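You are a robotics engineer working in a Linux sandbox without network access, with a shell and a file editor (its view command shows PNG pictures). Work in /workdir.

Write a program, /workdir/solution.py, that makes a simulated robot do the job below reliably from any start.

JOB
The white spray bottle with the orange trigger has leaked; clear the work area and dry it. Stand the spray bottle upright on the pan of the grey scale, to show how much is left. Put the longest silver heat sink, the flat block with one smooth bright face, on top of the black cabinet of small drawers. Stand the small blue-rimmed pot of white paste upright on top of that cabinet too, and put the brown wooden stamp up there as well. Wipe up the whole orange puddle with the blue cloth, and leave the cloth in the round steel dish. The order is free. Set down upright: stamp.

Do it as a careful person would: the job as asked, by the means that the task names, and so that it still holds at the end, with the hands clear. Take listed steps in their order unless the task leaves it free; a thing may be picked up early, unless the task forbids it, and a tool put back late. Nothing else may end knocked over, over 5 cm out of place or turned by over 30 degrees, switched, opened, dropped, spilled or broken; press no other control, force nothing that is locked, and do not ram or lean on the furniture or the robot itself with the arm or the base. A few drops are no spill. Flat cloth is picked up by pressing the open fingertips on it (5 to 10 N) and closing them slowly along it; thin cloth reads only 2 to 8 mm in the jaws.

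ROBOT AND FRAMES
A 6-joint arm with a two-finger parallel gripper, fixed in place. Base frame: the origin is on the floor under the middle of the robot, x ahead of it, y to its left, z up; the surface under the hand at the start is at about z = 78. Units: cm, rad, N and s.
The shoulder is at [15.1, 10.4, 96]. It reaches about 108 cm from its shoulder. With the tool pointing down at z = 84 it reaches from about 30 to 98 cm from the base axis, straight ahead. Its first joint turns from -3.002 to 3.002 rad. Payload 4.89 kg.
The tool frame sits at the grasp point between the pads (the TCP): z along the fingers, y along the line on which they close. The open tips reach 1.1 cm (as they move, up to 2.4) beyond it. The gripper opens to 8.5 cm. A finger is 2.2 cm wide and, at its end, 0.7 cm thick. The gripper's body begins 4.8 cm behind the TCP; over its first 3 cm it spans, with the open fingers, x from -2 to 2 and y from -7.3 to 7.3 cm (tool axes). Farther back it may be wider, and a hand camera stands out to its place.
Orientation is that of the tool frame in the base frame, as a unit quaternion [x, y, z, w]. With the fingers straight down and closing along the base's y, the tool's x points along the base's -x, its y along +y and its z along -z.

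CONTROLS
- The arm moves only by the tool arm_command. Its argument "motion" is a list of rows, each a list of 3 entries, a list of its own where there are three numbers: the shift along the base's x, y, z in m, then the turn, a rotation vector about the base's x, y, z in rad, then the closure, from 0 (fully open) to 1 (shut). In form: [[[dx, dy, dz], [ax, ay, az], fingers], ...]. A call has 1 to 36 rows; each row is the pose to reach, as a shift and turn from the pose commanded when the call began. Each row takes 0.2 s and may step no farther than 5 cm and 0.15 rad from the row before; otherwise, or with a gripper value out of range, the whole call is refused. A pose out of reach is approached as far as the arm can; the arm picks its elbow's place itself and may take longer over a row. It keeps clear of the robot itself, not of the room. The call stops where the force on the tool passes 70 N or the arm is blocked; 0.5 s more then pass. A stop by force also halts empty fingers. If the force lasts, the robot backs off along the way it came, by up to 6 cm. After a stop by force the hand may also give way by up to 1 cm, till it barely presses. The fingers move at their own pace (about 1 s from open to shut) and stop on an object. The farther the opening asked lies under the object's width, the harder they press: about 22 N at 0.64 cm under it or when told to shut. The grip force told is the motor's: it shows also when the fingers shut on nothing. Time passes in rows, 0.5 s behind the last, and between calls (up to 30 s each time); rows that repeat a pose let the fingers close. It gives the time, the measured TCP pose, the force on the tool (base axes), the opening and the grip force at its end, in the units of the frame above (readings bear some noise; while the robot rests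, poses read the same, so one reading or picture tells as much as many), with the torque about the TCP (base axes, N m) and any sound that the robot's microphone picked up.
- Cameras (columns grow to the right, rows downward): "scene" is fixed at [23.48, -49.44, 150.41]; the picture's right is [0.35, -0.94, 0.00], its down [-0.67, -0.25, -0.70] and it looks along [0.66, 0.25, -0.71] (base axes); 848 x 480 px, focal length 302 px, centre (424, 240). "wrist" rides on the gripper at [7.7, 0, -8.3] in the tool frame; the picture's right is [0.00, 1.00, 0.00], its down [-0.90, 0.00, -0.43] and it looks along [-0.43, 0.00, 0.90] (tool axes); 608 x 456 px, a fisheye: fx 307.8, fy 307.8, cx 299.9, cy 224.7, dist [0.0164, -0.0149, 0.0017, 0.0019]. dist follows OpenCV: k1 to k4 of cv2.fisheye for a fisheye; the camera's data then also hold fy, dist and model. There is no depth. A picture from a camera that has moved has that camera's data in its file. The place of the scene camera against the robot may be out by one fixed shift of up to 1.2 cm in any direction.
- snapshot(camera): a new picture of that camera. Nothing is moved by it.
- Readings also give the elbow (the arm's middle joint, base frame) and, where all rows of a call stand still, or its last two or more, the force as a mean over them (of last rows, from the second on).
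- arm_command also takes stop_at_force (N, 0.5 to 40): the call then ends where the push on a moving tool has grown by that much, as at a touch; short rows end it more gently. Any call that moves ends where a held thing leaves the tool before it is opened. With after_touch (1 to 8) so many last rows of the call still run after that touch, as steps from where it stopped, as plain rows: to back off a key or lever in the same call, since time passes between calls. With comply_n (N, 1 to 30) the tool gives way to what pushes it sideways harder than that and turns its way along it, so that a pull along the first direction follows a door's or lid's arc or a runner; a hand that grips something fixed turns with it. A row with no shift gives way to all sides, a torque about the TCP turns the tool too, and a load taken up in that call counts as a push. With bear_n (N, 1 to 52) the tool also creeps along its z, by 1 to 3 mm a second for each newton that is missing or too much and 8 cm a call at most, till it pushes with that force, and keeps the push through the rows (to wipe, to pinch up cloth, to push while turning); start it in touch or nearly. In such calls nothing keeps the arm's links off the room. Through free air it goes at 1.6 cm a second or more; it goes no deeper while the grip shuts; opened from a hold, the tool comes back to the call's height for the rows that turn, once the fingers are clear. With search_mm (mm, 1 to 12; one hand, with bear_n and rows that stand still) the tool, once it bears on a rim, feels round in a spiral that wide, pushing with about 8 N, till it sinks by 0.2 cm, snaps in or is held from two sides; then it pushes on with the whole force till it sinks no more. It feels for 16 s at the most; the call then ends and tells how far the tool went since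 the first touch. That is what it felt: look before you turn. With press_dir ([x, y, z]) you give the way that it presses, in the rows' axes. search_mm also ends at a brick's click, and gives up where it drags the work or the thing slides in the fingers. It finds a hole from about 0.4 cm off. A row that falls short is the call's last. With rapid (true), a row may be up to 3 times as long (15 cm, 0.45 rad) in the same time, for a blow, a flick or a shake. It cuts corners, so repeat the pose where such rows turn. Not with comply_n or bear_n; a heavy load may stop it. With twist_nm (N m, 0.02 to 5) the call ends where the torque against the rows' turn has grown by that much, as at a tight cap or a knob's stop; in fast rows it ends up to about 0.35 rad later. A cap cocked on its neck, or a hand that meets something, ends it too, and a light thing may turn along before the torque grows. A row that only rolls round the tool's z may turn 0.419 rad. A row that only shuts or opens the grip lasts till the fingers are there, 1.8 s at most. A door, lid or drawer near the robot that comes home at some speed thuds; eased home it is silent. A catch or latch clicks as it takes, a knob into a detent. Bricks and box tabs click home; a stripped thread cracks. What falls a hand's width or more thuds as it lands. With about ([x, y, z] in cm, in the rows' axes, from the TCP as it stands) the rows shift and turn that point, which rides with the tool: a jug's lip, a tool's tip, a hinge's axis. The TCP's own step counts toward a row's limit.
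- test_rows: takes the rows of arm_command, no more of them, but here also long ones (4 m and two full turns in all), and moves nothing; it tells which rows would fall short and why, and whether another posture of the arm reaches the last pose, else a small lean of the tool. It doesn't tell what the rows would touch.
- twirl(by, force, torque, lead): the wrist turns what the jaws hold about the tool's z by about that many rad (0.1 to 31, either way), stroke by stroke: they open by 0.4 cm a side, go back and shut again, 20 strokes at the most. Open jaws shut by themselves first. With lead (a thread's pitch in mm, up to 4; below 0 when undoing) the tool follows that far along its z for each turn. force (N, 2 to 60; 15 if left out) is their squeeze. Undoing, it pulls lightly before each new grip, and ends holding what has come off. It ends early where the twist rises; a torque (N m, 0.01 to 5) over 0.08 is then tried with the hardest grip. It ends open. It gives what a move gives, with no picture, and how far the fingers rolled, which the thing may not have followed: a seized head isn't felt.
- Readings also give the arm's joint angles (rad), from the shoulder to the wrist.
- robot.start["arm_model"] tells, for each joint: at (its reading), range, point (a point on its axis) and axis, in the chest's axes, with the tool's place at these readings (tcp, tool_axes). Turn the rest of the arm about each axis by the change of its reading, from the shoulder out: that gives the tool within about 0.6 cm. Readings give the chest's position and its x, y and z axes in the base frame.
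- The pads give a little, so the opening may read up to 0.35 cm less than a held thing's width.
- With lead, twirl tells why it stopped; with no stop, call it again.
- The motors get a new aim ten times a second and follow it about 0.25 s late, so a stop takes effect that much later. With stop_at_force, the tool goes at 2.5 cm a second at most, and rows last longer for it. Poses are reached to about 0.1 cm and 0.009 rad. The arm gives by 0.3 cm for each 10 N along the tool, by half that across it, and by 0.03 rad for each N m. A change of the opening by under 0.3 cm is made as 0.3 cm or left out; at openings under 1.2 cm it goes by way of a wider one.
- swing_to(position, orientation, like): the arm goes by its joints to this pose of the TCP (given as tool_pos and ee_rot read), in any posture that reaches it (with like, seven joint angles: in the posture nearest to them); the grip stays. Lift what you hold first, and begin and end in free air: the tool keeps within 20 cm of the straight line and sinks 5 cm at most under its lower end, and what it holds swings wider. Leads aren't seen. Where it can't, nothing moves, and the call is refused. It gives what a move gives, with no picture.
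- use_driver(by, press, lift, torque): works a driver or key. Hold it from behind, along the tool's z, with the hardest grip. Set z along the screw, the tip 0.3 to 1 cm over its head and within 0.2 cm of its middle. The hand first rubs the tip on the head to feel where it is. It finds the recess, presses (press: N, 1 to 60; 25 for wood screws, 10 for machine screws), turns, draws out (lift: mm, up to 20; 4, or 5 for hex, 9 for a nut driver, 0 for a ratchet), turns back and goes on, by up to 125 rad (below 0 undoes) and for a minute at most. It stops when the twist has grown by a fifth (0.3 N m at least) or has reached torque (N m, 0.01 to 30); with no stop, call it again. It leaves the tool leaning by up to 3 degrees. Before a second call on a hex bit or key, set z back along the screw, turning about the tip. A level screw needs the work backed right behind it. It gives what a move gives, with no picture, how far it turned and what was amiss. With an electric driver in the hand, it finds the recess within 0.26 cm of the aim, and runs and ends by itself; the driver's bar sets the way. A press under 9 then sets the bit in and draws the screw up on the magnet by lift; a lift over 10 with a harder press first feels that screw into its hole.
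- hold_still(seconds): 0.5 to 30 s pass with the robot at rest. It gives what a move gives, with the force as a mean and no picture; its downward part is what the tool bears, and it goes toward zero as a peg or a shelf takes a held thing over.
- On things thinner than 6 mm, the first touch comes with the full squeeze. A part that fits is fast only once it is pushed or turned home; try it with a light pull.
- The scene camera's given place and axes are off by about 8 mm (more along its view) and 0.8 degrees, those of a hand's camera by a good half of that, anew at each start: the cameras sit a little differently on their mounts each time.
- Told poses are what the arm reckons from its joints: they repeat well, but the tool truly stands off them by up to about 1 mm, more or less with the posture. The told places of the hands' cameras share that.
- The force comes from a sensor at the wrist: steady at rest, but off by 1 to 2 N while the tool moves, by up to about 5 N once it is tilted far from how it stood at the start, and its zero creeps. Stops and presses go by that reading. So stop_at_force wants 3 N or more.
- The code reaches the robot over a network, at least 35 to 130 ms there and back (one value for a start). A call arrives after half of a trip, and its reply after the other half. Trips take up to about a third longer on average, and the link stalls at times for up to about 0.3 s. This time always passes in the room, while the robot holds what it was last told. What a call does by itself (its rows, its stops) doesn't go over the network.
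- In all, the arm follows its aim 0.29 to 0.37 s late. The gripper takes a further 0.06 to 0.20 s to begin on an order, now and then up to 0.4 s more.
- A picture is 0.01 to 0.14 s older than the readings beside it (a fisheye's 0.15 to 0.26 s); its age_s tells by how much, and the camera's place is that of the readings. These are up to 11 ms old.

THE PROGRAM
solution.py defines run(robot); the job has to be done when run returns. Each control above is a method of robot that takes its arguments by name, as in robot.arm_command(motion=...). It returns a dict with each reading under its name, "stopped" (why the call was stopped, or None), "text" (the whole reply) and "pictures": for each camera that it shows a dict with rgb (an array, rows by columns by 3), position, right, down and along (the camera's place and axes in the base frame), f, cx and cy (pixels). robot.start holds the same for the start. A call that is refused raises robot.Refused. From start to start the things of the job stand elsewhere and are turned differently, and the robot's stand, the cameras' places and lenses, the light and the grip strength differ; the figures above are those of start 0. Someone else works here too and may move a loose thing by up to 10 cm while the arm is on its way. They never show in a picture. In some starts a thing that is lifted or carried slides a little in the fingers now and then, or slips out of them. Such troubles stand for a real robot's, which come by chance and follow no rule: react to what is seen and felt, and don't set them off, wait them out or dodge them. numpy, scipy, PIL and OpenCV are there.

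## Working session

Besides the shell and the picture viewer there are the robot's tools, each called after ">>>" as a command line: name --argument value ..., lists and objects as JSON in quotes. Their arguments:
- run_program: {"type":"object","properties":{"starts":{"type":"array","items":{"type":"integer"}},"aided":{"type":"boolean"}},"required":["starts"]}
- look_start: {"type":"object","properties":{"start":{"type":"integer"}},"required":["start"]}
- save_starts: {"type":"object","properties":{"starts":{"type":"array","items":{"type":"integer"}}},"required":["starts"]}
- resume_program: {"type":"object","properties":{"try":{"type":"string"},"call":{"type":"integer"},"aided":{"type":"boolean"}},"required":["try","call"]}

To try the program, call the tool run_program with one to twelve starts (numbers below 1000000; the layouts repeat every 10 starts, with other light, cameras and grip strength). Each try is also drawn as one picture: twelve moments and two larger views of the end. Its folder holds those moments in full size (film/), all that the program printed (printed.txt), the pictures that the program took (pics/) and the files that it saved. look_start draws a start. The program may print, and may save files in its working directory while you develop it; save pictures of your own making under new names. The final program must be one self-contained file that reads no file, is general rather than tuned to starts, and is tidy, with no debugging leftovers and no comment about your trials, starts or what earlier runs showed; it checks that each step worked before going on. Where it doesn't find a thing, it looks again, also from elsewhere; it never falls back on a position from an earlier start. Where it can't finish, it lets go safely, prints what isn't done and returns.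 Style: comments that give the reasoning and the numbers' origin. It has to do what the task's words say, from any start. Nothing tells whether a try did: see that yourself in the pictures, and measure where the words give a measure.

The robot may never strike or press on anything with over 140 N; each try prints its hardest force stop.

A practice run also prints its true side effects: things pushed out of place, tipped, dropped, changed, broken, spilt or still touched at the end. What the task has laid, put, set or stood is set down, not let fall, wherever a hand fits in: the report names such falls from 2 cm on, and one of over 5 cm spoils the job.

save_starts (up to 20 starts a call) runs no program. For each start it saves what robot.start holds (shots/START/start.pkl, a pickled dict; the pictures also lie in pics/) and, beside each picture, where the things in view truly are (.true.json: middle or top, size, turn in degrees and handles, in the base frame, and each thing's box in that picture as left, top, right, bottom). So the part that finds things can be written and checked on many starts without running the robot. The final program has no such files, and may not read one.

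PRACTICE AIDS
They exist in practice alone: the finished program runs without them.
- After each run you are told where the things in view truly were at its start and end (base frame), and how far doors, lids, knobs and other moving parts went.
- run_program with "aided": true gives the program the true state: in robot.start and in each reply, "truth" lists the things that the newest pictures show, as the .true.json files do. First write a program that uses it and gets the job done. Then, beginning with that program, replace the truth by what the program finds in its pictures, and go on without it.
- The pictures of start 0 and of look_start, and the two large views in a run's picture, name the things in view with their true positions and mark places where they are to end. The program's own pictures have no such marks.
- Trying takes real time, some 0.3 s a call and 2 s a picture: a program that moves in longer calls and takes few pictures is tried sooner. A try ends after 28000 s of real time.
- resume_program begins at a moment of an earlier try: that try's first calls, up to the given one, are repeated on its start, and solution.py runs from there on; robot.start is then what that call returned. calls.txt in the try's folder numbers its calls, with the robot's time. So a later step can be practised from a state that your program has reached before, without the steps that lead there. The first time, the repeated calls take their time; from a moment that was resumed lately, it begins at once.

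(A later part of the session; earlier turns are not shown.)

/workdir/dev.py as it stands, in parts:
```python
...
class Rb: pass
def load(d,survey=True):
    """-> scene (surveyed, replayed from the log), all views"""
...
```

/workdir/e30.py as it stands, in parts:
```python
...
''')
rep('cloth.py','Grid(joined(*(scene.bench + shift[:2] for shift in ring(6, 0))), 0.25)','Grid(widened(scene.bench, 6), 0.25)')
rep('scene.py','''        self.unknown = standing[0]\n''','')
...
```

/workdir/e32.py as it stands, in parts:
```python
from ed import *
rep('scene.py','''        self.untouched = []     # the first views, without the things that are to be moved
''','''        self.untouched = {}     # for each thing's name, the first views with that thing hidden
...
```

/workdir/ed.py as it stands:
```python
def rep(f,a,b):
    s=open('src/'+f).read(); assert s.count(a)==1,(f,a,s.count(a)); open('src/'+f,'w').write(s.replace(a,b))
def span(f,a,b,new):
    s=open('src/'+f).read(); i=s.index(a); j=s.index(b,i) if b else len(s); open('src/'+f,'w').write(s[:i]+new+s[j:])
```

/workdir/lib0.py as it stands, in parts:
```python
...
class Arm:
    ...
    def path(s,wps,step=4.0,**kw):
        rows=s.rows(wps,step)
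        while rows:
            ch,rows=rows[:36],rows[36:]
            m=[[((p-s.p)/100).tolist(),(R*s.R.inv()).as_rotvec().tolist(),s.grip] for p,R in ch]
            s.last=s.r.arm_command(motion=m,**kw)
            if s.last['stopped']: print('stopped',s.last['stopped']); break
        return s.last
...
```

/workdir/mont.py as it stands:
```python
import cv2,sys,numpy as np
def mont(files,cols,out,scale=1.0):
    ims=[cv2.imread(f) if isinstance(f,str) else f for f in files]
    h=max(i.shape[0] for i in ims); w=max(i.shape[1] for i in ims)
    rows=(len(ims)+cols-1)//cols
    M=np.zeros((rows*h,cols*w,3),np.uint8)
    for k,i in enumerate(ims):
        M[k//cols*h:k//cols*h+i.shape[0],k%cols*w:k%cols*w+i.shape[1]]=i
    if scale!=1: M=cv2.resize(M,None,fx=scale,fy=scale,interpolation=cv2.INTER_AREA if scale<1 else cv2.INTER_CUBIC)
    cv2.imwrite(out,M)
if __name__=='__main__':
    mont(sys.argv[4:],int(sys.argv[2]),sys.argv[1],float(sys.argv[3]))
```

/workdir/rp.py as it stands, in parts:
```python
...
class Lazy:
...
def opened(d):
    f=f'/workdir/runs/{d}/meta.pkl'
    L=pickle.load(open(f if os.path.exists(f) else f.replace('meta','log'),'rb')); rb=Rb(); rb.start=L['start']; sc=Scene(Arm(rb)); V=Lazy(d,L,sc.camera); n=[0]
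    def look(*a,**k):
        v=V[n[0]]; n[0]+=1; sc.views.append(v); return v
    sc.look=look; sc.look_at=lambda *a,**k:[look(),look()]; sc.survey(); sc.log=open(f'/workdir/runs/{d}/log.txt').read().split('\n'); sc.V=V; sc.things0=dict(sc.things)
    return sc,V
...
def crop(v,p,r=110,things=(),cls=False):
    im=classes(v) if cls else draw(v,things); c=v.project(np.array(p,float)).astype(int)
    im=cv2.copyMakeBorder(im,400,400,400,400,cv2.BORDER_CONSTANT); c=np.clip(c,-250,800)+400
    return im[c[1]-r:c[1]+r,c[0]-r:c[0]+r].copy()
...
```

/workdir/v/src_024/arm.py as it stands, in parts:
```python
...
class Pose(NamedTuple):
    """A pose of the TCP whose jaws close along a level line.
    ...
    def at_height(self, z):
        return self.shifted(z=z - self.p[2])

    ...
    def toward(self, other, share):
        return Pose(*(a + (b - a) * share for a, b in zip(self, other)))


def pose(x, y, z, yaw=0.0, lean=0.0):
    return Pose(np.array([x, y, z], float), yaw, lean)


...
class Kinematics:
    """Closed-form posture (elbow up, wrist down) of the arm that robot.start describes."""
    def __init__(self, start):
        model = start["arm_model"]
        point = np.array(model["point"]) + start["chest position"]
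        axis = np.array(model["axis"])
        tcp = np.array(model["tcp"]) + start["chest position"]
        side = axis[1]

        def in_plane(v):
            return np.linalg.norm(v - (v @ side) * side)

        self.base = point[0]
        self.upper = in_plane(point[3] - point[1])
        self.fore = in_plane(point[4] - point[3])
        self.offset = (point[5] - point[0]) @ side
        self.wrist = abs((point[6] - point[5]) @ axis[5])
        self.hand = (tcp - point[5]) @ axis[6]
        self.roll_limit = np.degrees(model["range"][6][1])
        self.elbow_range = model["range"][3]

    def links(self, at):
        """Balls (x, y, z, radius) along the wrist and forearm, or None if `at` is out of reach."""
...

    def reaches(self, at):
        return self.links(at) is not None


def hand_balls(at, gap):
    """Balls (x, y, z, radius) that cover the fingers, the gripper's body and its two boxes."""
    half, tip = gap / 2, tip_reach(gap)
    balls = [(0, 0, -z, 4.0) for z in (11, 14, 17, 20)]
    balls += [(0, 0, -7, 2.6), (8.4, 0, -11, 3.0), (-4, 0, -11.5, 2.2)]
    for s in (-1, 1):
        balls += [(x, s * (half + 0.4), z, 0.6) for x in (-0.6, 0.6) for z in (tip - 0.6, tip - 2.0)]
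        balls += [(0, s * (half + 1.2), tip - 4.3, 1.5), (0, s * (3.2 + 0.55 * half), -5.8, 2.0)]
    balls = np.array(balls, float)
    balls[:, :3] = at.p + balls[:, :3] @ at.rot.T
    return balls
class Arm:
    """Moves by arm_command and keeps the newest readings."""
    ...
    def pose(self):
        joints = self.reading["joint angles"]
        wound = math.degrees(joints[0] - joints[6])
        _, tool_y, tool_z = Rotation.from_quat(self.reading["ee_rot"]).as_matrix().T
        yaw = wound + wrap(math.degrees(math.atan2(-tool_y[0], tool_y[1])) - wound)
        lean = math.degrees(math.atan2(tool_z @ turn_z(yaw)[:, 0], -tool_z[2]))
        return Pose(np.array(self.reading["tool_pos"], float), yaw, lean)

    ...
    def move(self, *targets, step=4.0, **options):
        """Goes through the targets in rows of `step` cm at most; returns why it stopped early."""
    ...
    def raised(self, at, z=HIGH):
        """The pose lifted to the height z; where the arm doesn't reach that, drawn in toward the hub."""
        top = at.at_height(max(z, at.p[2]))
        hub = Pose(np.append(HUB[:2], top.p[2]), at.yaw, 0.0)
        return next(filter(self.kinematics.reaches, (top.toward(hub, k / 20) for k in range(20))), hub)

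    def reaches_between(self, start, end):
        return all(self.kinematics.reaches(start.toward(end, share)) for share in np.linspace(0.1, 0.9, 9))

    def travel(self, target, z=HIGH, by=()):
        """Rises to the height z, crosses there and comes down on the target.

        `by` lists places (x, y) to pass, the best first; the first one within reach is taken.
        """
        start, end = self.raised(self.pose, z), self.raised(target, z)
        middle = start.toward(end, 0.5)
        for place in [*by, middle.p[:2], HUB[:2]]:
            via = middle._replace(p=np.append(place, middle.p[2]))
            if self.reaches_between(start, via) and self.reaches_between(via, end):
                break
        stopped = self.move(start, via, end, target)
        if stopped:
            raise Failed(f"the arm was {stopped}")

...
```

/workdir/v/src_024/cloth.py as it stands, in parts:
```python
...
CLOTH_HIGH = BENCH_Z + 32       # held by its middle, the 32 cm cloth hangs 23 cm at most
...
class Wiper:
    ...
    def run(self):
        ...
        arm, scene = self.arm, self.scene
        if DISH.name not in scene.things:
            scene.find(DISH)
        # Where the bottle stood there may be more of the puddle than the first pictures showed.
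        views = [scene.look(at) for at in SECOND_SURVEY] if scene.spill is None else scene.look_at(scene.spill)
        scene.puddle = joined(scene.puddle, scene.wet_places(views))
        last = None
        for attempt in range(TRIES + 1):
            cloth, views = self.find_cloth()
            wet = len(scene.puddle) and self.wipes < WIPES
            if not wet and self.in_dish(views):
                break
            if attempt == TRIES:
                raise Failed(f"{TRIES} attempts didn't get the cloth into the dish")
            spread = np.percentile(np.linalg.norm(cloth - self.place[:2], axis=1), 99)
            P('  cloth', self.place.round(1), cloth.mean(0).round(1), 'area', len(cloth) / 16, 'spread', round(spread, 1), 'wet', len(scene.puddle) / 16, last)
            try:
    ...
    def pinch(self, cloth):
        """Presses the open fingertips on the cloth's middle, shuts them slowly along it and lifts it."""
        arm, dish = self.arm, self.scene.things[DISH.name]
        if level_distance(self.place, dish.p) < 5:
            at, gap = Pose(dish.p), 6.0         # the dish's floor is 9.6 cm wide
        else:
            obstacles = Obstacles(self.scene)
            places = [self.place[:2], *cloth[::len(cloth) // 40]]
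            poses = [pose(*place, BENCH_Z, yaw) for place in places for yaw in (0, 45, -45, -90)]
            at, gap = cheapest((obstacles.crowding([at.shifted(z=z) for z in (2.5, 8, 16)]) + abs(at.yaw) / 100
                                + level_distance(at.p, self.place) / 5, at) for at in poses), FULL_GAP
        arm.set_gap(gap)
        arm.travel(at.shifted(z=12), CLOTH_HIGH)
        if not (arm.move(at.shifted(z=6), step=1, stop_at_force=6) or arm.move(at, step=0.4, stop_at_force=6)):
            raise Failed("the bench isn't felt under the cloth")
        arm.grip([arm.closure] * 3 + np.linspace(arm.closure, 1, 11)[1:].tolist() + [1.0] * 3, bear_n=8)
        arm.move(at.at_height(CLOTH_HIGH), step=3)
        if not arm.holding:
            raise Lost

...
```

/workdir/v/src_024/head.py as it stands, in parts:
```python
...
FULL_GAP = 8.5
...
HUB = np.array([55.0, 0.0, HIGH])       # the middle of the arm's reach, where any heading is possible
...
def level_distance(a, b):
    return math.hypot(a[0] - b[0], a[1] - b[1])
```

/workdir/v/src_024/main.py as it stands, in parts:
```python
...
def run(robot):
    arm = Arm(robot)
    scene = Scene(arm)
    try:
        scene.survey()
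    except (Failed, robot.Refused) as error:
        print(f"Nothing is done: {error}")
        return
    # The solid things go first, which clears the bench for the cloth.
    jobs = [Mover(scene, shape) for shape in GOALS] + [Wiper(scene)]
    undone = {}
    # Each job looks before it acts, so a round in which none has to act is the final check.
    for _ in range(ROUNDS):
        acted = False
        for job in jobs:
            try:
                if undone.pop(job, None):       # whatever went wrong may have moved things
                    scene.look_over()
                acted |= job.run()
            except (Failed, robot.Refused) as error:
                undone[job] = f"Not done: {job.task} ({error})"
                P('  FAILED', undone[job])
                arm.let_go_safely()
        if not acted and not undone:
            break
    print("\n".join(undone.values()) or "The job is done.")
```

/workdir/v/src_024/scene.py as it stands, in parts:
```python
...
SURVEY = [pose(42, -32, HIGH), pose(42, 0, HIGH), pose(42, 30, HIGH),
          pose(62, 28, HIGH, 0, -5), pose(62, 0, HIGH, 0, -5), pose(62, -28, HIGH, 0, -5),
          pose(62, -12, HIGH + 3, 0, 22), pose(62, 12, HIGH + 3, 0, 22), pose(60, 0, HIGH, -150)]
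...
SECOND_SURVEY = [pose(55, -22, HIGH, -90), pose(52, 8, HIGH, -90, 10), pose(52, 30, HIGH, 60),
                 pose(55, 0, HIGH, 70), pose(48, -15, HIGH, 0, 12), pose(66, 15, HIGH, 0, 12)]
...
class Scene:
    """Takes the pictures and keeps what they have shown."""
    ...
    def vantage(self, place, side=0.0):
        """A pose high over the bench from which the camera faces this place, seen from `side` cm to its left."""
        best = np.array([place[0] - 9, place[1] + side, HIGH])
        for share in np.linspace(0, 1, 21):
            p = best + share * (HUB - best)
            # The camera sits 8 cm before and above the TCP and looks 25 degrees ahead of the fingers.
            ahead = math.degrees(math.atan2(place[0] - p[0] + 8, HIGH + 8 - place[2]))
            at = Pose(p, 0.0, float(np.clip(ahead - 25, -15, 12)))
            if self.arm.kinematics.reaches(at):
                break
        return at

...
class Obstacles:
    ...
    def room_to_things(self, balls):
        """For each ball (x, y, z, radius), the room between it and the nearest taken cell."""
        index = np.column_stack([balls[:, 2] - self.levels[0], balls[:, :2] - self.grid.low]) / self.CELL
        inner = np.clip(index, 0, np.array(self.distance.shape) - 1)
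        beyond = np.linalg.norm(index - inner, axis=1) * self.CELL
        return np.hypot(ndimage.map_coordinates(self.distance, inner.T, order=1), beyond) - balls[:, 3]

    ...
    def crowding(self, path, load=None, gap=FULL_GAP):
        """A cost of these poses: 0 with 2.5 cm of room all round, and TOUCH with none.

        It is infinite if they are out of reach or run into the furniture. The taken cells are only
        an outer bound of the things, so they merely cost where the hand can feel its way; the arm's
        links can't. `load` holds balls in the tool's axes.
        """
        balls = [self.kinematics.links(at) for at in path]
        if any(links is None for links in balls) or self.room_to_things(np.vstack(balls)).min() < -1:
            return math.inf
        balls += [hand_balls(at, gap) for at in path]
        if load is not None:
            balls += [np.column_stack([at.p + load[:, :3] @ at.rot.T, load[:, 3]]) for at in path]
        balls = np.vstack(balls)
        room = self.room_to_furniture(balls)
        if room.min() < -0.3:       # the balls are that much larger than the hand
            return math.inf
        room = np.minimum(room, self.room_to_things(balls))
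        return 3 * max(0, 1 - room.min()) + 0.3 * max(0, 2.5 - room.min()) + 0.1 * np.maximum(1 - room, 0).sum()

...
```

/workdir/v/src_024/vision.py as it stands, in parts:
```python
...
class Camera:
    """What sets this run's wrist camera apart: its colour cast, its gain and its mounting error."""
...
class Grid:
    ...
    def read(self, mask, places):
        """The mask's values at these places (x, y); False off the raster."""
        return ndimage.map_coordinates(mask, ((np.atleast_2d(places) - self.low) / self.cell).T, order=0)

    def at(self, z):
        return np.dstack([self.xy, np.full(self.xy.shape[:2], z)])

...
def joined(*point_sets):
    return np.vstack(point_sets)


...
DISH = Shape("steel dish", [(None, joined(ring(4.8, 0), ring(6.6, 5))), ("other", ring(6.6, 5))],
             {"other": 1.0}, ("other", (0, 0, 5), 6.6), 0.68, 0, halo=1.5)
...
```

View /workdir/v/a.png

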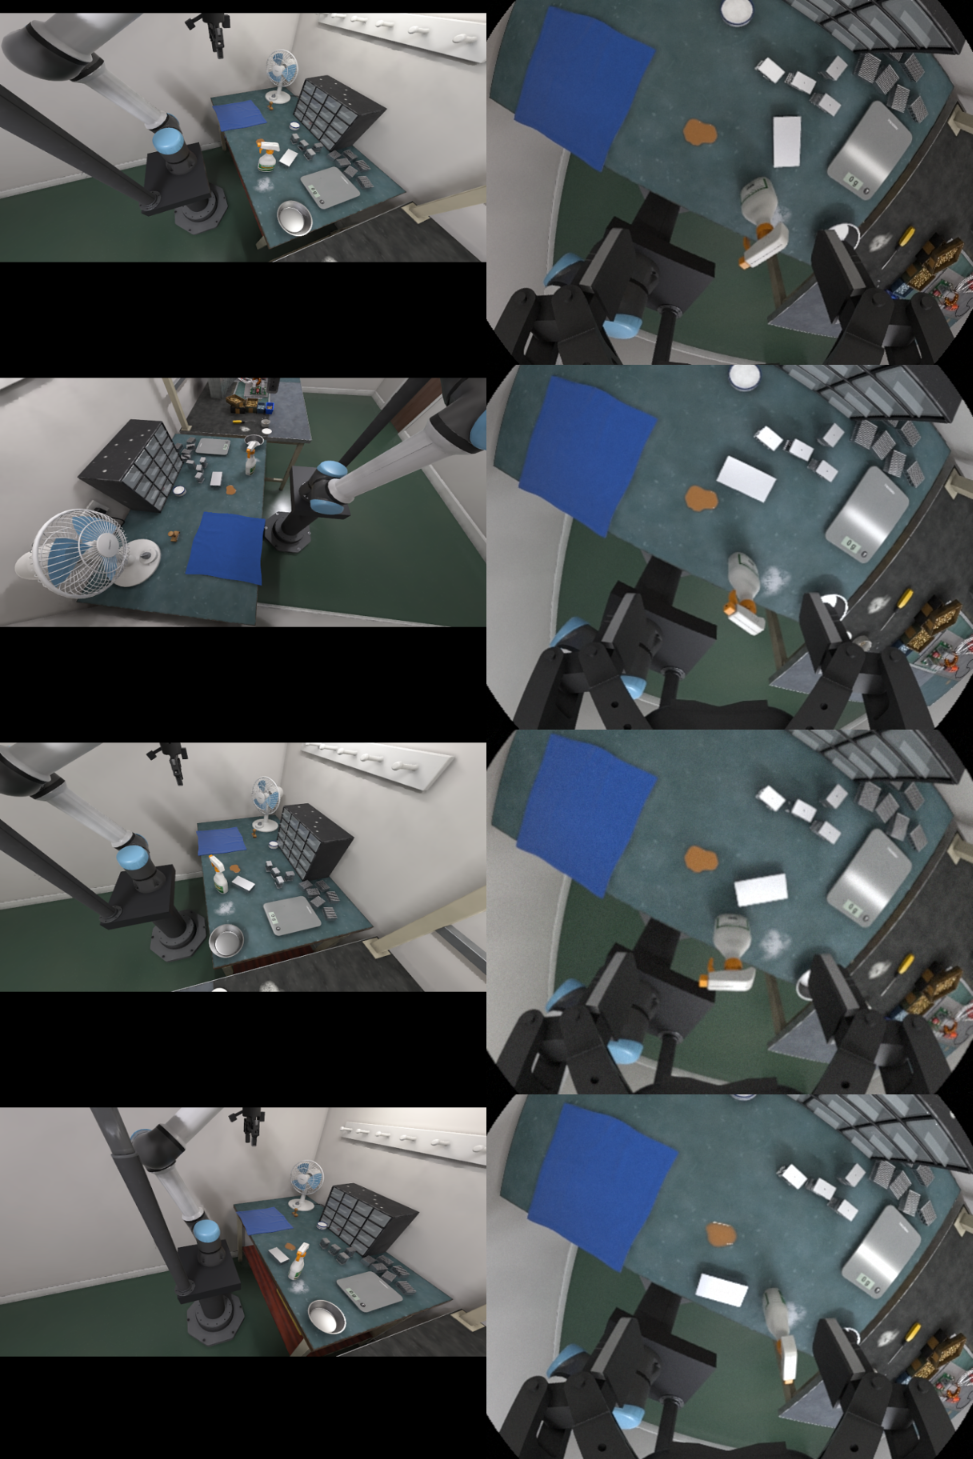

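```bash
cd /workdir && cat dev.py | head -40; python3 - <<'E'
import pickle,glob,numpy as np,os,collections
C=collections.defaultdict(list)
for d in sorted(glob.glob('runs/0*_start*'))+sorted(glob.glob('shots/*')):
    s=None
    for f in ('meta.pkl','log.pkl','start.pkl'):
        if os.path.exists(d+'/'+f):
            try:
                L=pickle.load(open(d+'/'+f,'rb')); s=L.get('start',L)
            except Exception as e: pass
            break
    if s is None or 'scene' not in s.get('pictures',{}): continue
    p=np.array(s['pictures']['scene']['position'])
    n=int(d.split('start')[-1] if 'start' in d else d.split('/')[-1])
    C[tuple((p/5).round().astype(int)*5)].append(n)
for k,v in sorted(C.items()): print([int(x) for x in k],sorted(set(v)))
E
```

```text
import time,sys,os,pickle
exec(''.join(open('/workdir/src/'+f+'.py').read() for f in ('head','arm','vision','calib','scene','job','cloth') if os.path.exists('/workdir/src/'+f+'.py')))
from mont import mont
np.set_printoptions(precision=2,suppress=True,linewidth=200)
TN={'spray bottle':'bench cleaner bottle','heat sink':'long heat sink','paste pot':'thermal paste pot','stamp':'rubber stamp','steel dish':'steel dish','scale':'parts scale pan','cabinet':'small parts cabinet top'}
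class Rb: pass
def load(d,survey=True):
    """-> scene (surveyed, replayed from the log), all views"""
    L=pickle.load(open(f'/workdir/runs/{d}/log.pkl','rb')); rb=Rb(); rb.start=L['start']; sc=Scene(Arm(rb)); T={}; V=[]
    for r in L['views']:
        T=dict(T,**{t['name']:t for t in r.get('truth',[])})
        v=View(sc.camera,r['pictures']['wrist'],r['reading']); v.tag=r['tag']; v.T=T; v.reading=r['reading']; v.call=r['call']; V.append(v)
    if survey:
        it=iter(V)
        def look(at=None,*a,**k):
            v=next(it); sc.views.append(v); return v
        sc.look=look; sc.survey()
    return sc,V
def truth(shape,T):
    t=T[TN[shape.name]]; y=t['yaw']
    if shape is SCALE: return Thing(shape,np.array(t['top'])-[1.8,0,1.8],0)
    if shape is CABINET: return Thing(shape,np.array(t['top'])-[0,0,30],0)
    p=np.array(t['centre']); p[2]=t['foot_top_z'][0]
    if shape is BOTTLE: p=p+turn_z(y)@[1,0,0]
    if shape is STAMP: y+=90
    return Thing(shape,p,y)
def err(f,t):
    per=f.shape.period; e=(f.yaw-t.yaw+per/2)%per-per/2 if per else 0
    return f"{f.shape.name[-4:]} {f.score:.2f}({f.p[0]-t.p[0]:.1f},{f.p[1]-t.p[1]:.1f},{e:.0f})".replace('0.','.')
def draw(v,things=()):
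    im=v.rgb[...,::-1].copy()
    for t in things:
        for c,p in t.shape.parts: cv2.polylines(im,[cv2.convexHull(v.project(t.world(p)).round().astype(np.int32))],True,(0,0,255),1)
    return im
def classes(v):
    im=np.zeros_like(v.rgb)
    for n,c in [('bench',(60,60,0)),('teal',(60,110,0)),('black',(30,30,60)),('grey',(150,150,150)),('light',(255,255,255)),('blue',(255,120,0)),('cloth',(255,0,0)),('orange',(0,128,255)),('display',(0,255,0))]: im[v.colour[n]>0]=c
    im[v.free==0]=v.rgb[v.free==0][:,::-1]//2+np.array([60,0,60],np.uint8)
    return im
[5, -65, 135] [33, 43]
[5, -65, 150] [4, 5, 31, 37, 40, 44, 49, 123]
[5, -50, 135] [14]
[5, -50, 150] [9, 19, 38]
[20, -65, 135] [20, 120, 122]
[20, -65, 150] [39]
[20, -50, 150] [35, 115, 129]
[25, -65, 135] [34, 117]
[25, -65, 150] [7, 114, 125, 127, 128]
[25, -50, 135] [113]
[25, -50, 150] [0, 3, 10, 15, 24, 25, 45, 118, 124, 130]
[25, 50, 150] [8, 22]
[40, -65, 135] [1, 17, 21, 36, 46, 110, 112, 116, 121]
[40, -65, 150] [2, 6, 12, 16, 18, 26, 32, 41, 42, 47, 48, 131]
[40, -50, 150] [11, 30]
[40, 50, 150] [13, 29, 111, 119, 126]
```

```bash
cd /workdir && cat > t33.py <<'E'
from dev import *
L=pickle.load(open('runs/024_start129/log.pkl','rb')); K=Kinematics(L['start'])
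print(K.base,K.upper,K.fore,K.offset,K.wrist,K.hand)
cams=[(x,y,z) for x in (6,23,40) for y in (-49,-64) for z in (135,150)]+[(23,49,150),(40,49,150)]
def room(at,c):
    l=K.links(at)
    if l is None: return np.nan
    b=np.vstack([l,hand_balls(at,8.5)]); return (np.linalg.norm(b[:,:3]-c,axis=1)-b[:,3]).min()
P_={f'S{k}':a for k,a in enumerate(SURVEY)}; P_.update({f'T{k}':a for k,a in enumerate(SECOND_SURVEY)})
for dx,dy in ((45.8,-43.5),(40,-45),(50,-46)):
    P_[f'dish{dx} hi']=pose(dx+4,dy,110); P_[f'dish{dx} stow']=pose(dx-6,dy,100);P_[f'dish{dx} stowb']=pose(dx-1,dy-5,100); P_[f'dish{dx} low']=pose(dx,dy,82); P_[f'dish{dx} side']=pose(dx+6,dy-18,110); P_[f'dish{dx} side+']=pose(dx+6,dy+18,110)
P_['scale']=pose(70,-36,110); P_['scaleH']=pose(70,-36,123); P_['cloth']=pose(48,35,110)
print(' '*16,' '.join(f'{c[0]:2}{c[1]:3}{"L" if c[2]<140 else "H"}' for c in cams))
for n,a in P_.items(): print(f'{n:16}',' '.join(f'{room(a,np.array(c)):6.0f}' for c in cams))
E
python3 t33.py; grep -h "note DISH" runs/024_*/log.txt | awk '{print $3,$4}' | sort | uniq | head -40 | tr '\n' ';'
```

```text
[ 6.01  0.   96.01] 42.505046675927815 39.1967789448527 13.396909 10.001765999999995 24.207552999999997
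                  6-49L  6-49H  6-64L  6-64H 23-49L 23-49H 23-64L 23-64H 40-49L 40-49H 40-64L 40-64H 23 49H 40 49H
S0                   22     19     33     31     16     12     29     27     11     13     25     27     57     62
S1                   40     38     53     52     35     33     49     48     37     35     51     50     40     41
S2                   51     51     65     65     50     50     65     65     54     54     68     68     21     15
S3                   59     60     73     73     53     54     68     69     52     53     67     67     33     22
S4                   45     45     59     59     40     40     54     53     35     32     48     47     50     43
S5                   35     35     47     45     25     23     35     33     15     11     28     25     64     65
S6                   38     37     49     48     28     27     41     40     25     24     39     38     52     51
S7                   46     47     61     61     44     45     59     59     41     41     56     56     37     33
S8                   44     44     58     58     40     38     52     51     34     32     48     46     47     42
T0                   34     33     44     43     23     20     35     34     19     16     33     31     57     59
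T1                   46     46     61     61     45     44     59     58     42     41     57     56     35     32
T2                   55     55     69     69     51     52     66     67     53     54     68     68     24     18
T3                   43     43     57     57     37     36     51     49     33     31     48     46     45     41
T4                   31     30     44     43     26     24     40     39     28     28     42     42     50     52
T5                   50     51     64     64     46     46     61     61     45     44     60     59     38     31
dish45.8 hi          21     25     27     31      5     14     17     22      5     12     18     21     68     71
dish45.8 stow        15     26     25     33      9     23     21     30      5     19     17     26     67     71
dish45.8 stowb       18     27     24     32      7     21     16     27      5     19     13     23     72     75
dish45.8 low         25     34     36     44     20     31     31     41     22     35     29     41     76     78
dish45.8 side        18     24     22     27      3     15      6     14      1     12      3     13     84     85
dish45.8 side+       28     32     39     41     17     22     31     34     15     21     30     33     58     61
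dish40 hi            15     21     23     27      1     12     16     21      1      9     15     19     67     71
dish40 stow          12     24     23     32      9     21     19     27      6     19     17     26     66     71
dish40 stowb         13     25     20     30      7     21     16     27      3     18     11     22     72     75
dish40 low           23     32     34     43     21     31     32     42     22     36     27     40     75     78
dish40 side          14     21     17     22      0     13      1     12     -2     11      2     10     83     85
dish40 side+         24     28     36     39     15     21     30     33     18     22     32     35     56     61
dish50 hi            23     27     29     32      7     15     16     21     -0     12     13     19     72     74
dish50 stow          18     27     25     33      7     22     18     28      5     19     15     25     70     73
dish50 stowb         20     27     25     33      8     21     14     26      7     20     13     23     76     78
dish50 low           25     34     36     44     19     30     30     40     22     33     28     41     79     80
dish50 side          20     28     26     30      6     17      9     16      3     14     -2     11     89     89
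dish50 side+         31     34     39     42     17     22     29     33     11     18     26     30     61     63
scale                34     37     45     48     22     27     32     35      9     16     20     25     72     71
scaleH               34     37     45     46     22     24     34     32     13      9     23     20     74     73
cloth                56     57     70     71     53     54     68     69     55     57     70     71     24     16
[31.6, -38.4,;[31.8, -38.7,;[33.5, -41.8,;[33.8, -42.0,;[37.8, -38.6,;[37.9, -38.7,;[39.6, -41.6,;[39.7, -41.7,;[40.9, -34.0,;[41.0, -34.1,;[42.2, -41.8,;[42.4, -41.8,;[42.6, -46.5,;[45.1, -33.8,;[45.3, -33.4,;[45.7, -42.9,;[45.8, -42.9,;[47.9, -44.2,;[48.0, -44.0,;
```

```bash
cd /workdir && python3 - <<'E'
from ed import *
rep('arm.py','''        self.elbow_range = model["range"][3]
''','''        self.elbow_range = model["range"][3]
        self.scene_camera = np.array(start["pictures"]["scene"]["position"], float)
''')
rep('arm.py','''    def reaches(self, at):
        return self.links(at) is not None
''','''    def reaches(self, at):
        return self.links(at) is not None

    def room_to_camera(self, balls):
        """For each ball, the room between it and the scene camera, which is allowed a radius of 5 cm."""
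        apart = self.scene_camera - balls[:, :3]
        apart[:, 2] = np.maximum(apart[:, 2], 0)        # what is higher has to pass it on the way up
        return np.linalg.norm(apart, axis=1) - balls[:, 3] - 5

    def is_free(self, at):
        """Whether the pose is in reach and clear of the scene camera, whose told place may be 2 cm out."""
        links = self.links(at)
        return links is not None and self.room_to_camera(joined(links, hand_balls(at, FULL_GAP))).min() > 2
''')
rep('arm.py','''        """The pose lifted to the height z; where the arm doesn't reach that, drawn in toward the hub."""''','''        """The pose lifted to the height z; where the arm isn't free there, drawn in toward the hub."""''')
rep('arm.py','next(filter(self.kinematics.reaches, (top','next(filter(self.kinematics.is_free, (top')
rep('arm.py','''    def reaches_between(self, start, end):
        return all(self.kinematics.reaches(start''','''    def free_between(self, start, end):
        return all(self.kinematics.is_free(start''')
rep('arm.py','if self.reaches_between(start, via) and self.reaches_between(via, end):','if self.free_between(start, via) and self.free_between(via, end):')
rep('arm.py','the first one within reach is taken.','the first one with a free way is taken.')
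rep('scene.py','''            if self.arm.kinematics.reaches(at):
                break''','''            if self.arm.kinematics.is_free(at):
                break''')
rep('scene.py','''        room = np.minimum(room, self.room_to_things(balls))
''','''        room = np.min([room, self.room_to_things(balls), self.kinematics.room_to_camera(balls)], axis=0)
''')
rep('cloth.py','''        arm.move(at.at_height(CLOTH_HIGH), step=3)
        if not arm.holding''','''        arm.move(arm.raised(at, CLOTH_HIGH), step=3)
        if not arm.holding''')
rep('main.py','''    print("\\n".join(undone.values()) or "The job is done.")''','''    with contextlib.suppress(Failed, robot.Refused):
        arm.travel(Pose(HUB))
    print("\\n".join(undone.values()) or "The job is done.")''')
E
cat > t34.py <<'E'
from dev import *
L=pickle.load(open('runs/024_start129/log.pkl','rb')); rb=Rb(); rb.start=L['start']; sc=Scene(Arm(rb)); arm=sc.arm; K=arm.kinematics
cams=[(x,y,z) for x in (6,23,40) for y in (-49,-64) for z in (135,150)]+[(23,49,150),(40,49,150)]
def room(at):
    l=K.links(at)
    if l is None: return np.nan
    b=np.vstack([l,hand_balls(at,8.5)]); return (np.linalg.norm(b[:,:3]-K.scene_camera,axis=1)-b[:,3]).min()
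def way(a,b): return min(room(a.toward(b,s)) for s in np.linspace(0,1,11))
for c in cams:
    K.scene_camera=np.array(c,float); print(c,'survey free',[int(K.is_free(a)) for a in SURVEY+SECOND_SURVEY].count(0),end=' ')
    for d in ((32,-38.5),(33.5,-42),(42.6,-46.5),(48,-44),(48,35)):
        p=np.array([*d,78.]); v=[sc.vantage(p,s) for s in (-10,10)]; low=pose(*d,92); r=arm.raised(low); r2=arm.raised(pose(d[0]+4,d[1],100),110)
        print('|',' '.join(f'{a.p[0]:.0f},{a.p[1]:.0f}' for a in v),f'up{level_distance(r.p,low.p):.0f}/{way(low,r):.0f} st{level_distance(r2.p,low.p+(4,0,0)):.0f}',end=' ')
    print()
E
python3 t34.py
```

```text
(6, -49, 135) survey free 0 | 26,-44 23,-28 up0/12 st0 | 29,-44 24,-32 up0/10 st0 | 34,-56 34,-36 up0/14 st0 | 39,-54 39,-34 up0/19 st0 | 39,25 39,45 up0/56 st0 
(6, -49, 150) survey free 0 | 26,-44 23,-28 up0/13 st0 | 29,-44 24,-32 up0/10 st0 | 34,-56 34,-36 up0/14 st0 | 39,-54 39,-34 up0/19 st0 | 39,25 39,45 up0/56 st0 
(6, -64, 135) survey free 0 | 23,-48 23,-28 up0/26 st0 | 24,-52 24,-32 up0/23 st0 | 34,-56 34,-36 up0/22 st0 | 39,-54 39,-34 up0/26 st0 | 39,25 39,45 up0/70 st0 
(6, -64, 150) survey free 0 | 23,-48 23,-28 up0/27 st0 | 24,-52 24,-32 up0/24 st0 | 34,-56 34,-36 up0/22 st0 | 39,-54 39,-34 up0/26 st0 | 39,25 39,45 up0/71 st0 
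(23, -49, 135) survey free 0 | 29,-39 23,-28 up0/8 st0 | 32,-39 24,-32 up5/9 st2 | 41,-37 34,-36 up10/4 st9 | 44,-38 39,-34 up7/6 st2 | 39,25 39,45 up0/53 st0 
(23, -49, 150) survey free 0 | 28,-41 23,-28 up0/9 st0 | 29,-44 24,-32 up0/8 st0 | 41,-37 34,-36 up10/8 st0 | 44,-38 39,-34 up7/8 st0 | 39,25 39,45 up0/54 st0 
(23, -64, 135) survey free 0 | 23,-48 23,-28 up0/21 st0 | 24,-52 24,-32 up0/18 st0 | 35,-54 34,-36 up0/15 st0 | 39,-54 39,-34 up0/16 st0 | 39,25 39,45 up0/68 st0 
(23, -64, 150) survey free 0 | 23,-48 23,-28 up0/22 st0 | 24,-52 24,-32 up0/20 st0 | 34,-56 34,-36 up0/15 st0 | 39,-54 39,-34 up0/17 st0 | 39,25 39,45 up0/69 st0 
(40, -49, 135) survey free 0 | 23,-48 23,-28 up0/9 st2 | 24,-52 24,-32 up5/6 st7 | 41,-37 34,-36 up10/3 st7 | 44,-38 39,-34 up7/7 st9 | 39,25 39,45 up0/55 st0 
(40, -49, 150) survey free 0 | 23,-48 23,-28 up0/9 st0 | 24,-52 24,-32 up5/7 st0 | 41,-37 34,-36 up10/8 st0 | 43,-40 39,-34 up4/8 st0 | 39,25 39,45 up0/56 st0 
(40, -64, 135) survey free 0 | 23,-48 23,-28 up0/20 st0 | 24,-52 24,-32 up0/17 st0 | 36,-51 34,-36 up0/12 st0 | 40,-51 39,-34 up0/16 st0 | 39,25 39,45 up0/70 st0 
(40, -64, 150) survey free 0 | 23,-48 23,-28 up0/22 st0 | 24,-52 24,-32 up0/18 st0 | 36,-51 34,-36 up0/13 st0 | 40,-51 39,-34 up0/17 st0 | 39,25 39,45 up0/70 st0 
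(23, 49, 150) survey free 0 | 23,-48 23,-28 up0/57 st0 | 24,-52 24,-32 up0/61 st0 | 34,-56 34,-36 up0/67 st0 | 39,-54 39,-34 up0/68 st0 | 39,25 39,45 up0/19 st0 
(40, 49, 150) survey free 0 | 23,-48 23,-28 up0/63 st0 | 24,-52 24,-32 up0/66 st0 | 34,-56 34,-36 up0/71 st0 | 39,-54 39,-34 up0/70 st0 | 39,25 41,38 up0/12 st0 
```

```bash
cd /workdir && python3 - <<'E'
from ed import *
rep('arm.py','self.room_to_camera(joined(links, hand_balls(at, FULL_GAP)))','self.room_to_camera(np.vstack([links, hand_balls(at, FULL_GAP)]))')
E
for d in runs/024_start*; do echo "== $d"; grep "in_dish\|  cloth " $d/log.txt | cut -c1-150; done
cat > t35.py <<'E'
from rp import *
ims=[]
for d in sys.argv[1:]:
    L=pickle.load(open(f'runs/{d}/log.pkl','rb')); cam=Camera(L['start']['pictures']['wrist']); V=Lazy(d,L,cam)
    log=open(f'runs/{d}/log.txt').read()
    p=ast.literal_eval(re.findall(r'note DISH (\[.*?\])',log)[-1])
    ks=[k for k,r in enumerate(L['views']) if 'find_cloth' in r['tag']][-2:]
    im=np.hstack([cv2.resize(crop(V[k],np.add(p,(0,0,4)),80),(240,240),interpolation=cv2.INTER_CUBIC) for k in ks]); cv2.putText(im,d[-3:],(4,16),0,0.6,(0,255,255),2); ims.append(im)
while len(ims)%3: ims.append(ims[0]*0)
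cv2.imwrite('v/a.png',np.vstack([np.hstack(ims[i:i+3]) for i in range(0,len(ims),3)]))
E
python3 t35.py $(cd runs; ls -d 024_start*)
```

```text
== runs/024_start122
  cloth [37.5 35.2 78. ] [37.2 35. ] area 938.25 spread 20.1 wet 48.6875 None
  cloth [37.3 34.5 78. ] [36.8 35.3] area 200.75 spread 10.6 wet 48.6875 folded
  in_dish rim 0.49 [-0.1 -0.7  0. ] area 98.25 outside 16.8125
  in_dish rim 0.51 [-0.1  0.   0. ] area 100.9375 outside 16.0625
== runs/024_start123
  cloth [47.6 30.1 78. ] [46.8 29.9] area 899.5 spread 20.3 wet 50.75 None
  cloth [47.5 28.8 78. ] [47.4 28.8] area 195.75 spread 10.4 wet 50.75 folded
  in_dish rim 0.42 [-0.3 -0.5  0. ] area 114.1875 outside 8.9375
  in_dish rim 0.41 [0.1 0.  0. ] area 123.375 outside 6.625
== runs/024_start124
  cloth [47.7 35.3 78. ] [47.1 35.1] area 907.1875 spread 20.2 wet 48.9375 None
  cloth [46.6 34.6 78. ] [47.7 34.3] area 225.5625 spread 10.2 wet 48.9375 folded
  in_dish rim 0.44 [-0.5 -0.3  0. ] area 131.4375 outside 27.3125
  in_dish rim 0.46 [ 0.  -0.1  0. ] area 136.75 outside 26.4375
== runs/024_start125
  cloth [47.4 30.  78. ] [46.6 30. ] area 889.3125 spread 20.1 wet 49.375 None
  cloth [47.3 30.9 78. ] [48.2 30.7] area 253.625 spread 11.7 wet 49.375 folded
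  in_dish rim 0.4 [-0.5 -0.5  0. ] area 129.3125 outside 10.4375
  in_dish rim 0.39 [-0.1  0.   0. ] area 134.3125 outside 10.875
== runs/024_start126
  cloth [47.6 35.2 78. ] [47.  34.9] area 916.6875 spread 20.2 wet 52.875 None
  cloth [47.1 33.9 78. ] [48.2 34.6] area 185.25 spread 9.4 wet 52.875 folded
  in_dish rim 0.38 [-0.2 -0.5  0. ] area 114.9375 outside 8.5
  in_dish rim 0.35 [ 0.  -0.1  0. ] area 122.875 outside 4.375
== runs/024_start127
  cloth [37.8 35.1 78. ] [36.9 34.9] area 899.5625 spread 20.2 wet 54.5 None
  cloth [39.3 33.8 78. ] [38.9 35.2] area 208.0625 spread 11.8 wet 54.5 folded
  in_dish rim 0.4 [-0.1 -0.5  0. ] area 109.125 outside 8.9375
  in_dish rim 0.41 [-0.1  0.   0. ] area 116.625 outside 10.625
== runs/024_start128
  cloth [42.4 40.1 78. ] [41.2 39.8] area 864.0625 spread 20.2 wet 52.4375 None
  cloth [41.5 40.8 78. ] [43.  40.8] area 209.8125 spread 9.6 wet 52.4375 folded
  in_dish rim 0.36 [-0.4 -0.1  0. ] area 104.6875 outside 0.0
  in_dish rim 0.37 [-0.  -0.1  0. ] area 109.5625 outside 0.0
== runs/024_start129
  cloth [47.5 35.1 78. ] [47.1 34.9] area 927.0625 spread 20.2 wet 49.75 None
  cloth [47.2 34.1 78. ] [47.4 35.5] area 231.5 spread 12.3 wet 49.75 folded
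  in_dish rim 0.35 [-0.2 -0.4  0. ] area 105.375 outside 0.0
  in_dish rim 0.35 [-0.1 -0.1  0. ] area 104.375 outside 0.0
== runs/024_start130
  cloth [47.6 40.1 78. ] [46.3 40. ] area 865.8125 spread 20.3 wet 49.5 None
  cloth [48.1 40.  78. ] [48.7 40.2] area 235.75 spread 10.9 wet 49.5 folded
  in_dish rim 0.43 [-0.5 -0.5  0. ] area 132.9375 outside 12.0625
  in_dish rim 0.48 [0.1 0.  0. ] area 136.4375 outside 14.9375
== runs/024_start131
  cloth [47.6 35.  78. ] [47.  34.7] area 915.5625 spread 20.2 wet 49.0 None
  cloth [47.  33.9 78. ] [47.5 35.1] area 236.1875 spread 10.8 wet 49.0 folded
  in_dish rim 0.4 [-0.3 -0.7  0. ] area 109.875 outside 22.0
  in_dish rim 0.43 [0.  0.1 0. ] area 131.5625 outside 16.375
```

View /workdir/v/a.png

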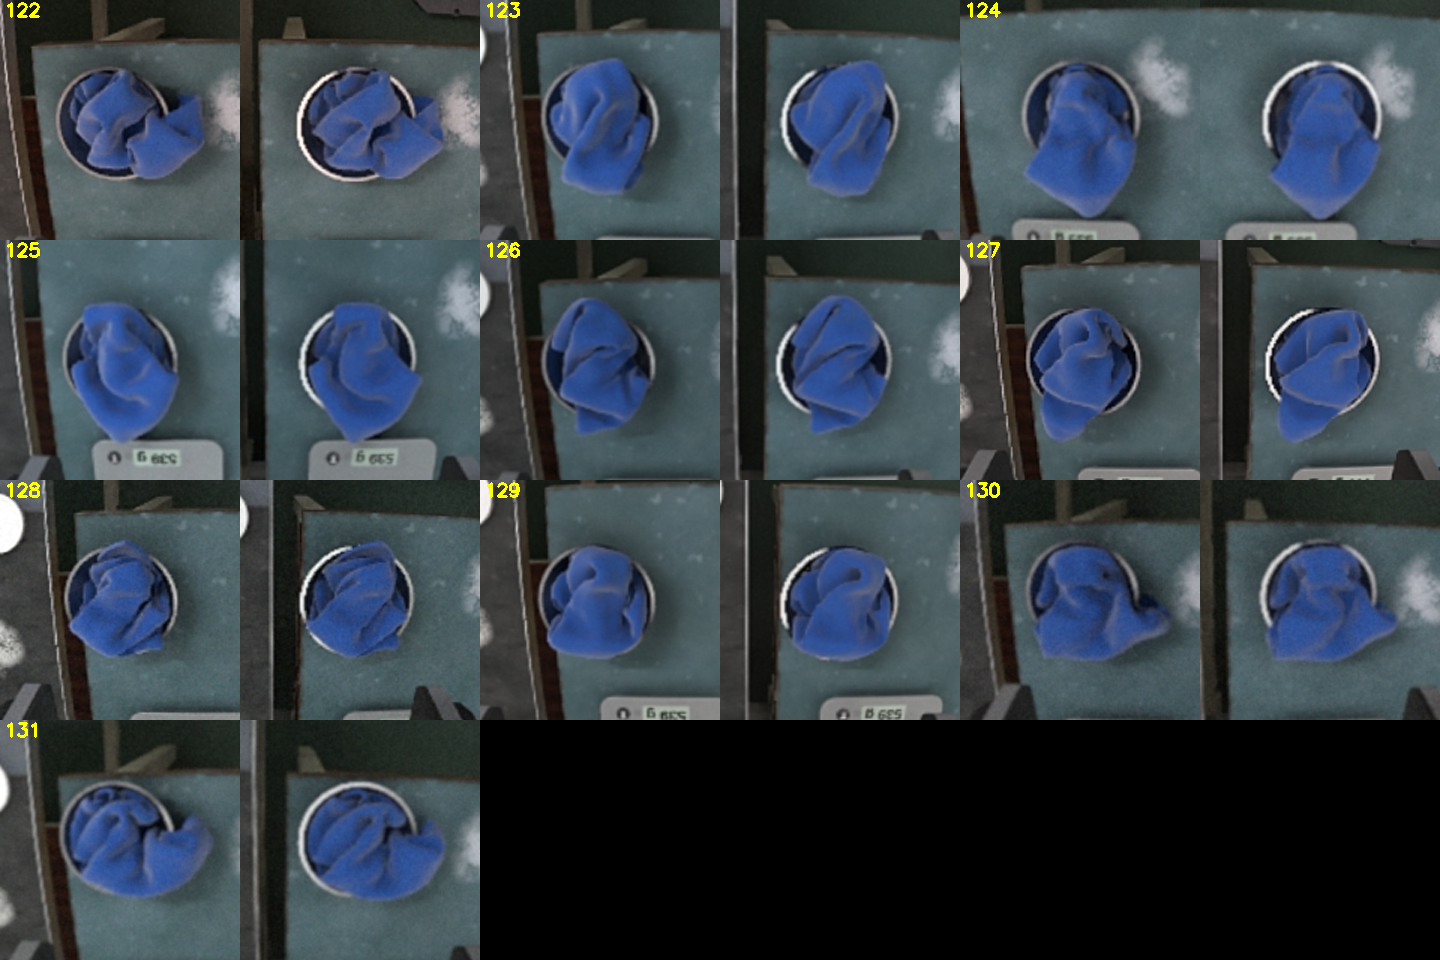

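```bash
cd /workdir && cat src/main_cloth.py; sed -n '/stow/,$p' runs/024_start124/log.txt | head -40 | cut -c1-150; ls runs | sed 's/_start.*//' | uniq -c | tr '\n' ' '; grep -h "CLOTH" runs/01[0-9]*/log.txt | tail -12 | cut -c1-170
```

```text
def run(robot):
    global PINCH_AHEAD
    scene = Scene(Arm(robot))
    scene.survey()
    PINCH_AHEAD = (0, 1.5, 3)[int(abs(robot.start["pictures"]["wrist"]["rgb"].sum())) % 3]
    P('AHEAD', PINCH_AHEAD)
    wiper = Wiper(scene)
    scene.find(CABINET)
    for shape in (BOTTLE, POT, STAMP, SINK):
        try:
            Mover(scene, shape).run()
        except Failed as error:
            print(f"Not done: {shape.name}: {error}")
    wiper.run()
    robot.snapshot(camera="wrist")


#218 394s travel<stow [51.1, -15.8, 110.0] Fz -0.5 gap 1.77   
#220 view 53 stow
  confirm steel dish 0.91 
  note DISH [45.3, -33.4, 78.0] 0 0.91
#221 398s travel<stow [49.2, -33.5, 100.0] Fz -0.7 gap 1.77   
#222 406s stow [44.3, -28.4, 94.4] Fz -0.7 gap 1.77   
#223 413s stow [43.8, -33.4, 87.0] Fz 0.1 gap 1.77   
#224 416s stow [43.8, -33.5, 82.4] Fz 4.7 gap 1.77 STOP stopped in row 12: the force on the tool changed by as much as was asked; the commanded pose n
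#225 419s set_gap<stow [43.8, -33.5, 82.5] Fz -0.3 gap 6.03   
#226 420s stow [43.7, -33.4, 91.3] Fz -0.5 gap 6.03   
#227 422s set_gap<stow [43.7, -33.4, 91.3] Fz -0.7 gap 8.52   
#228 425s travel<look_at<find_cloth [36.2, -23.5, 123.0] Fz -0.5 gap 8.52   
#230 view 54 look_at<find_cloth
#231 428s travel<look_at<find_cloth [36.2, -43.5, 123.0] Fz -0.2 gap 8.52   
#233 view 55 look_at<find_cloth
  in_dish rim 0.44 [-0.5 -0.3  0. ] area 131.4375 outside 27.3125
#234 432s travel<tamp [44.8, -33.7, 92.0] Fz 0.3 gap 8.52   
#235 434s set_gap<tamp [44.8, -33.7, 92.0] Fz 0.3 gap 3.03   
#236 438s tamp [44.9, -33.9, 83.7] Fz 7.8 gap 3.09 STOP stopped in row 21: the force on the tool changed by as much as was asked; the commanded pose n
#237 440s tamp [44.7, -33.6, 91.7] Fz 0.1 gap 2.97   
#238 442s set_gap<tamp [44.8, -33.6, 91.7] Fz 0.3 gap 8.52   
#239 446s travel<look_at<find [62.7, -25.9, 123.0] Fz 0.3 gap 8.52   
#241 view 56 look_at<find
#242 449s travel<look_at<find [62.6, -46.0, 123.0] Fz 0.5 gap 8.52   
#244 view 57 look_at<find
  note BOTTLE [71.7, -36.1, 79.8] -1 0.78
#245 454s travel<look_at<find [83.1, -19.8, 122.9] Fz 0.1 gap 8.52   
#247 view 58 look_at<find
#248 457s travel<look_at<find [84.5, -1.0, 123.0] Fz 0.2 gap 8.52   
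#250 view 59 look_at<find
  note POT [93.5, -11.0, 108.0] 0 0.85
#251 461s travel<look_at<find [84.2, 5.1, 123.0] Fz -0.2 gap 8.52   
#253 view 60 look_at<find
#254 465s travel<look_at<find [82.8, 23.8, 123.0] Fz 0.0 gap 8.52   
#256 view 61 look_at<find
  note STAMP [93.5, 15.2, 108.0] 158 0.86
#257 469s travel<look_at<find [85.0, 12.2, 123.0] Fz 0.1 gap 8.52   
#259 view 62 look_at<find
#260 472s travel<look_at<find [84.9, -7.9, 123.0] Fz 0.1 gap 8.52   
#262 view 63 look_at<find
      1 002       1 003       1 004       1 005       1 006       1 007      10 008       2 009      12 010       1 011       2 012       6 013       8 014       2 015       1 016      10 017      12 018      10 019      10 020      10 021       1 022      12 023      10 024   CLOTH [-0.4  0.1  1.9] top 87.5 [(3.0, 78.7), (4.4, 78.7), (3.2, 79.3), (1.8, 79.8)]
  CLOTH [-0.4  0.1  1.9] top 87.5 [(3.0, 78.7), (4.4, 78.7), (3.2, 79.3), (1.8, 79.8)]
  CLOTH [ 4.2 -0.1 35.9] top 123.4 [(0.9, 104.9), (3.0, 106.4), (1.8, 110.1), (1.0, 110.1)]
  CLOTH [-0.9 -0.1  3.5] top 90.5 [(3.6, 78.6), (4.4, 79.0), (2.7, 80.2), (1.6, 79.0)]
  CLOTH [-0.8 -0.1  2.2] top 88.5 [(3.6, 78.6), (4.1, 78.8), (2.6, 80.0), (1.6, 79.0)]
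  CLOTH [-0.6 -0.1  1.7] top 87.6 [(3.6, 78.6), (4.1, 78.7), (2.6, 79.9), (1.5, 79.0)]
  CLOTH [-0.6 -0.1  1.7] top 87.6 [(3.6, 78.6), (4.1, 78.7), (2.6, 79.9), (1.5, 79.0)]
  CLOTH [ 4.6  0.  36.2] top 123.0 [(1.4, 105.9), (3.3, 111.1), (5.7, 107.8), (4.9, 115.6)]
  CLOTH [-0.7 -0.3  3.8] top 90.2 [(4.5, 78.8), (4.6, 78.6), (5.6, 81.8), (0.7, 82.8)]
  CLOTH [-0.5 -0.3  1.6] top 87.6 [(4.5, 78.7), (3.7, 78.6), (5.5, 81.9), (0.4, 79.3)]
  CLOTH [-0.4 -0.3  1.3] top 87.1 [(4.6, 78.7), (3.7, 78.6), (5.6, 82.1), (0.4, 79.0)]
  CLOTH [-0.4 -0.3  1.3] top 87.1 [(4.6, 78.7), (3.7, 78.6), (5.6, 82.1), (0.4, 79.0)]
```

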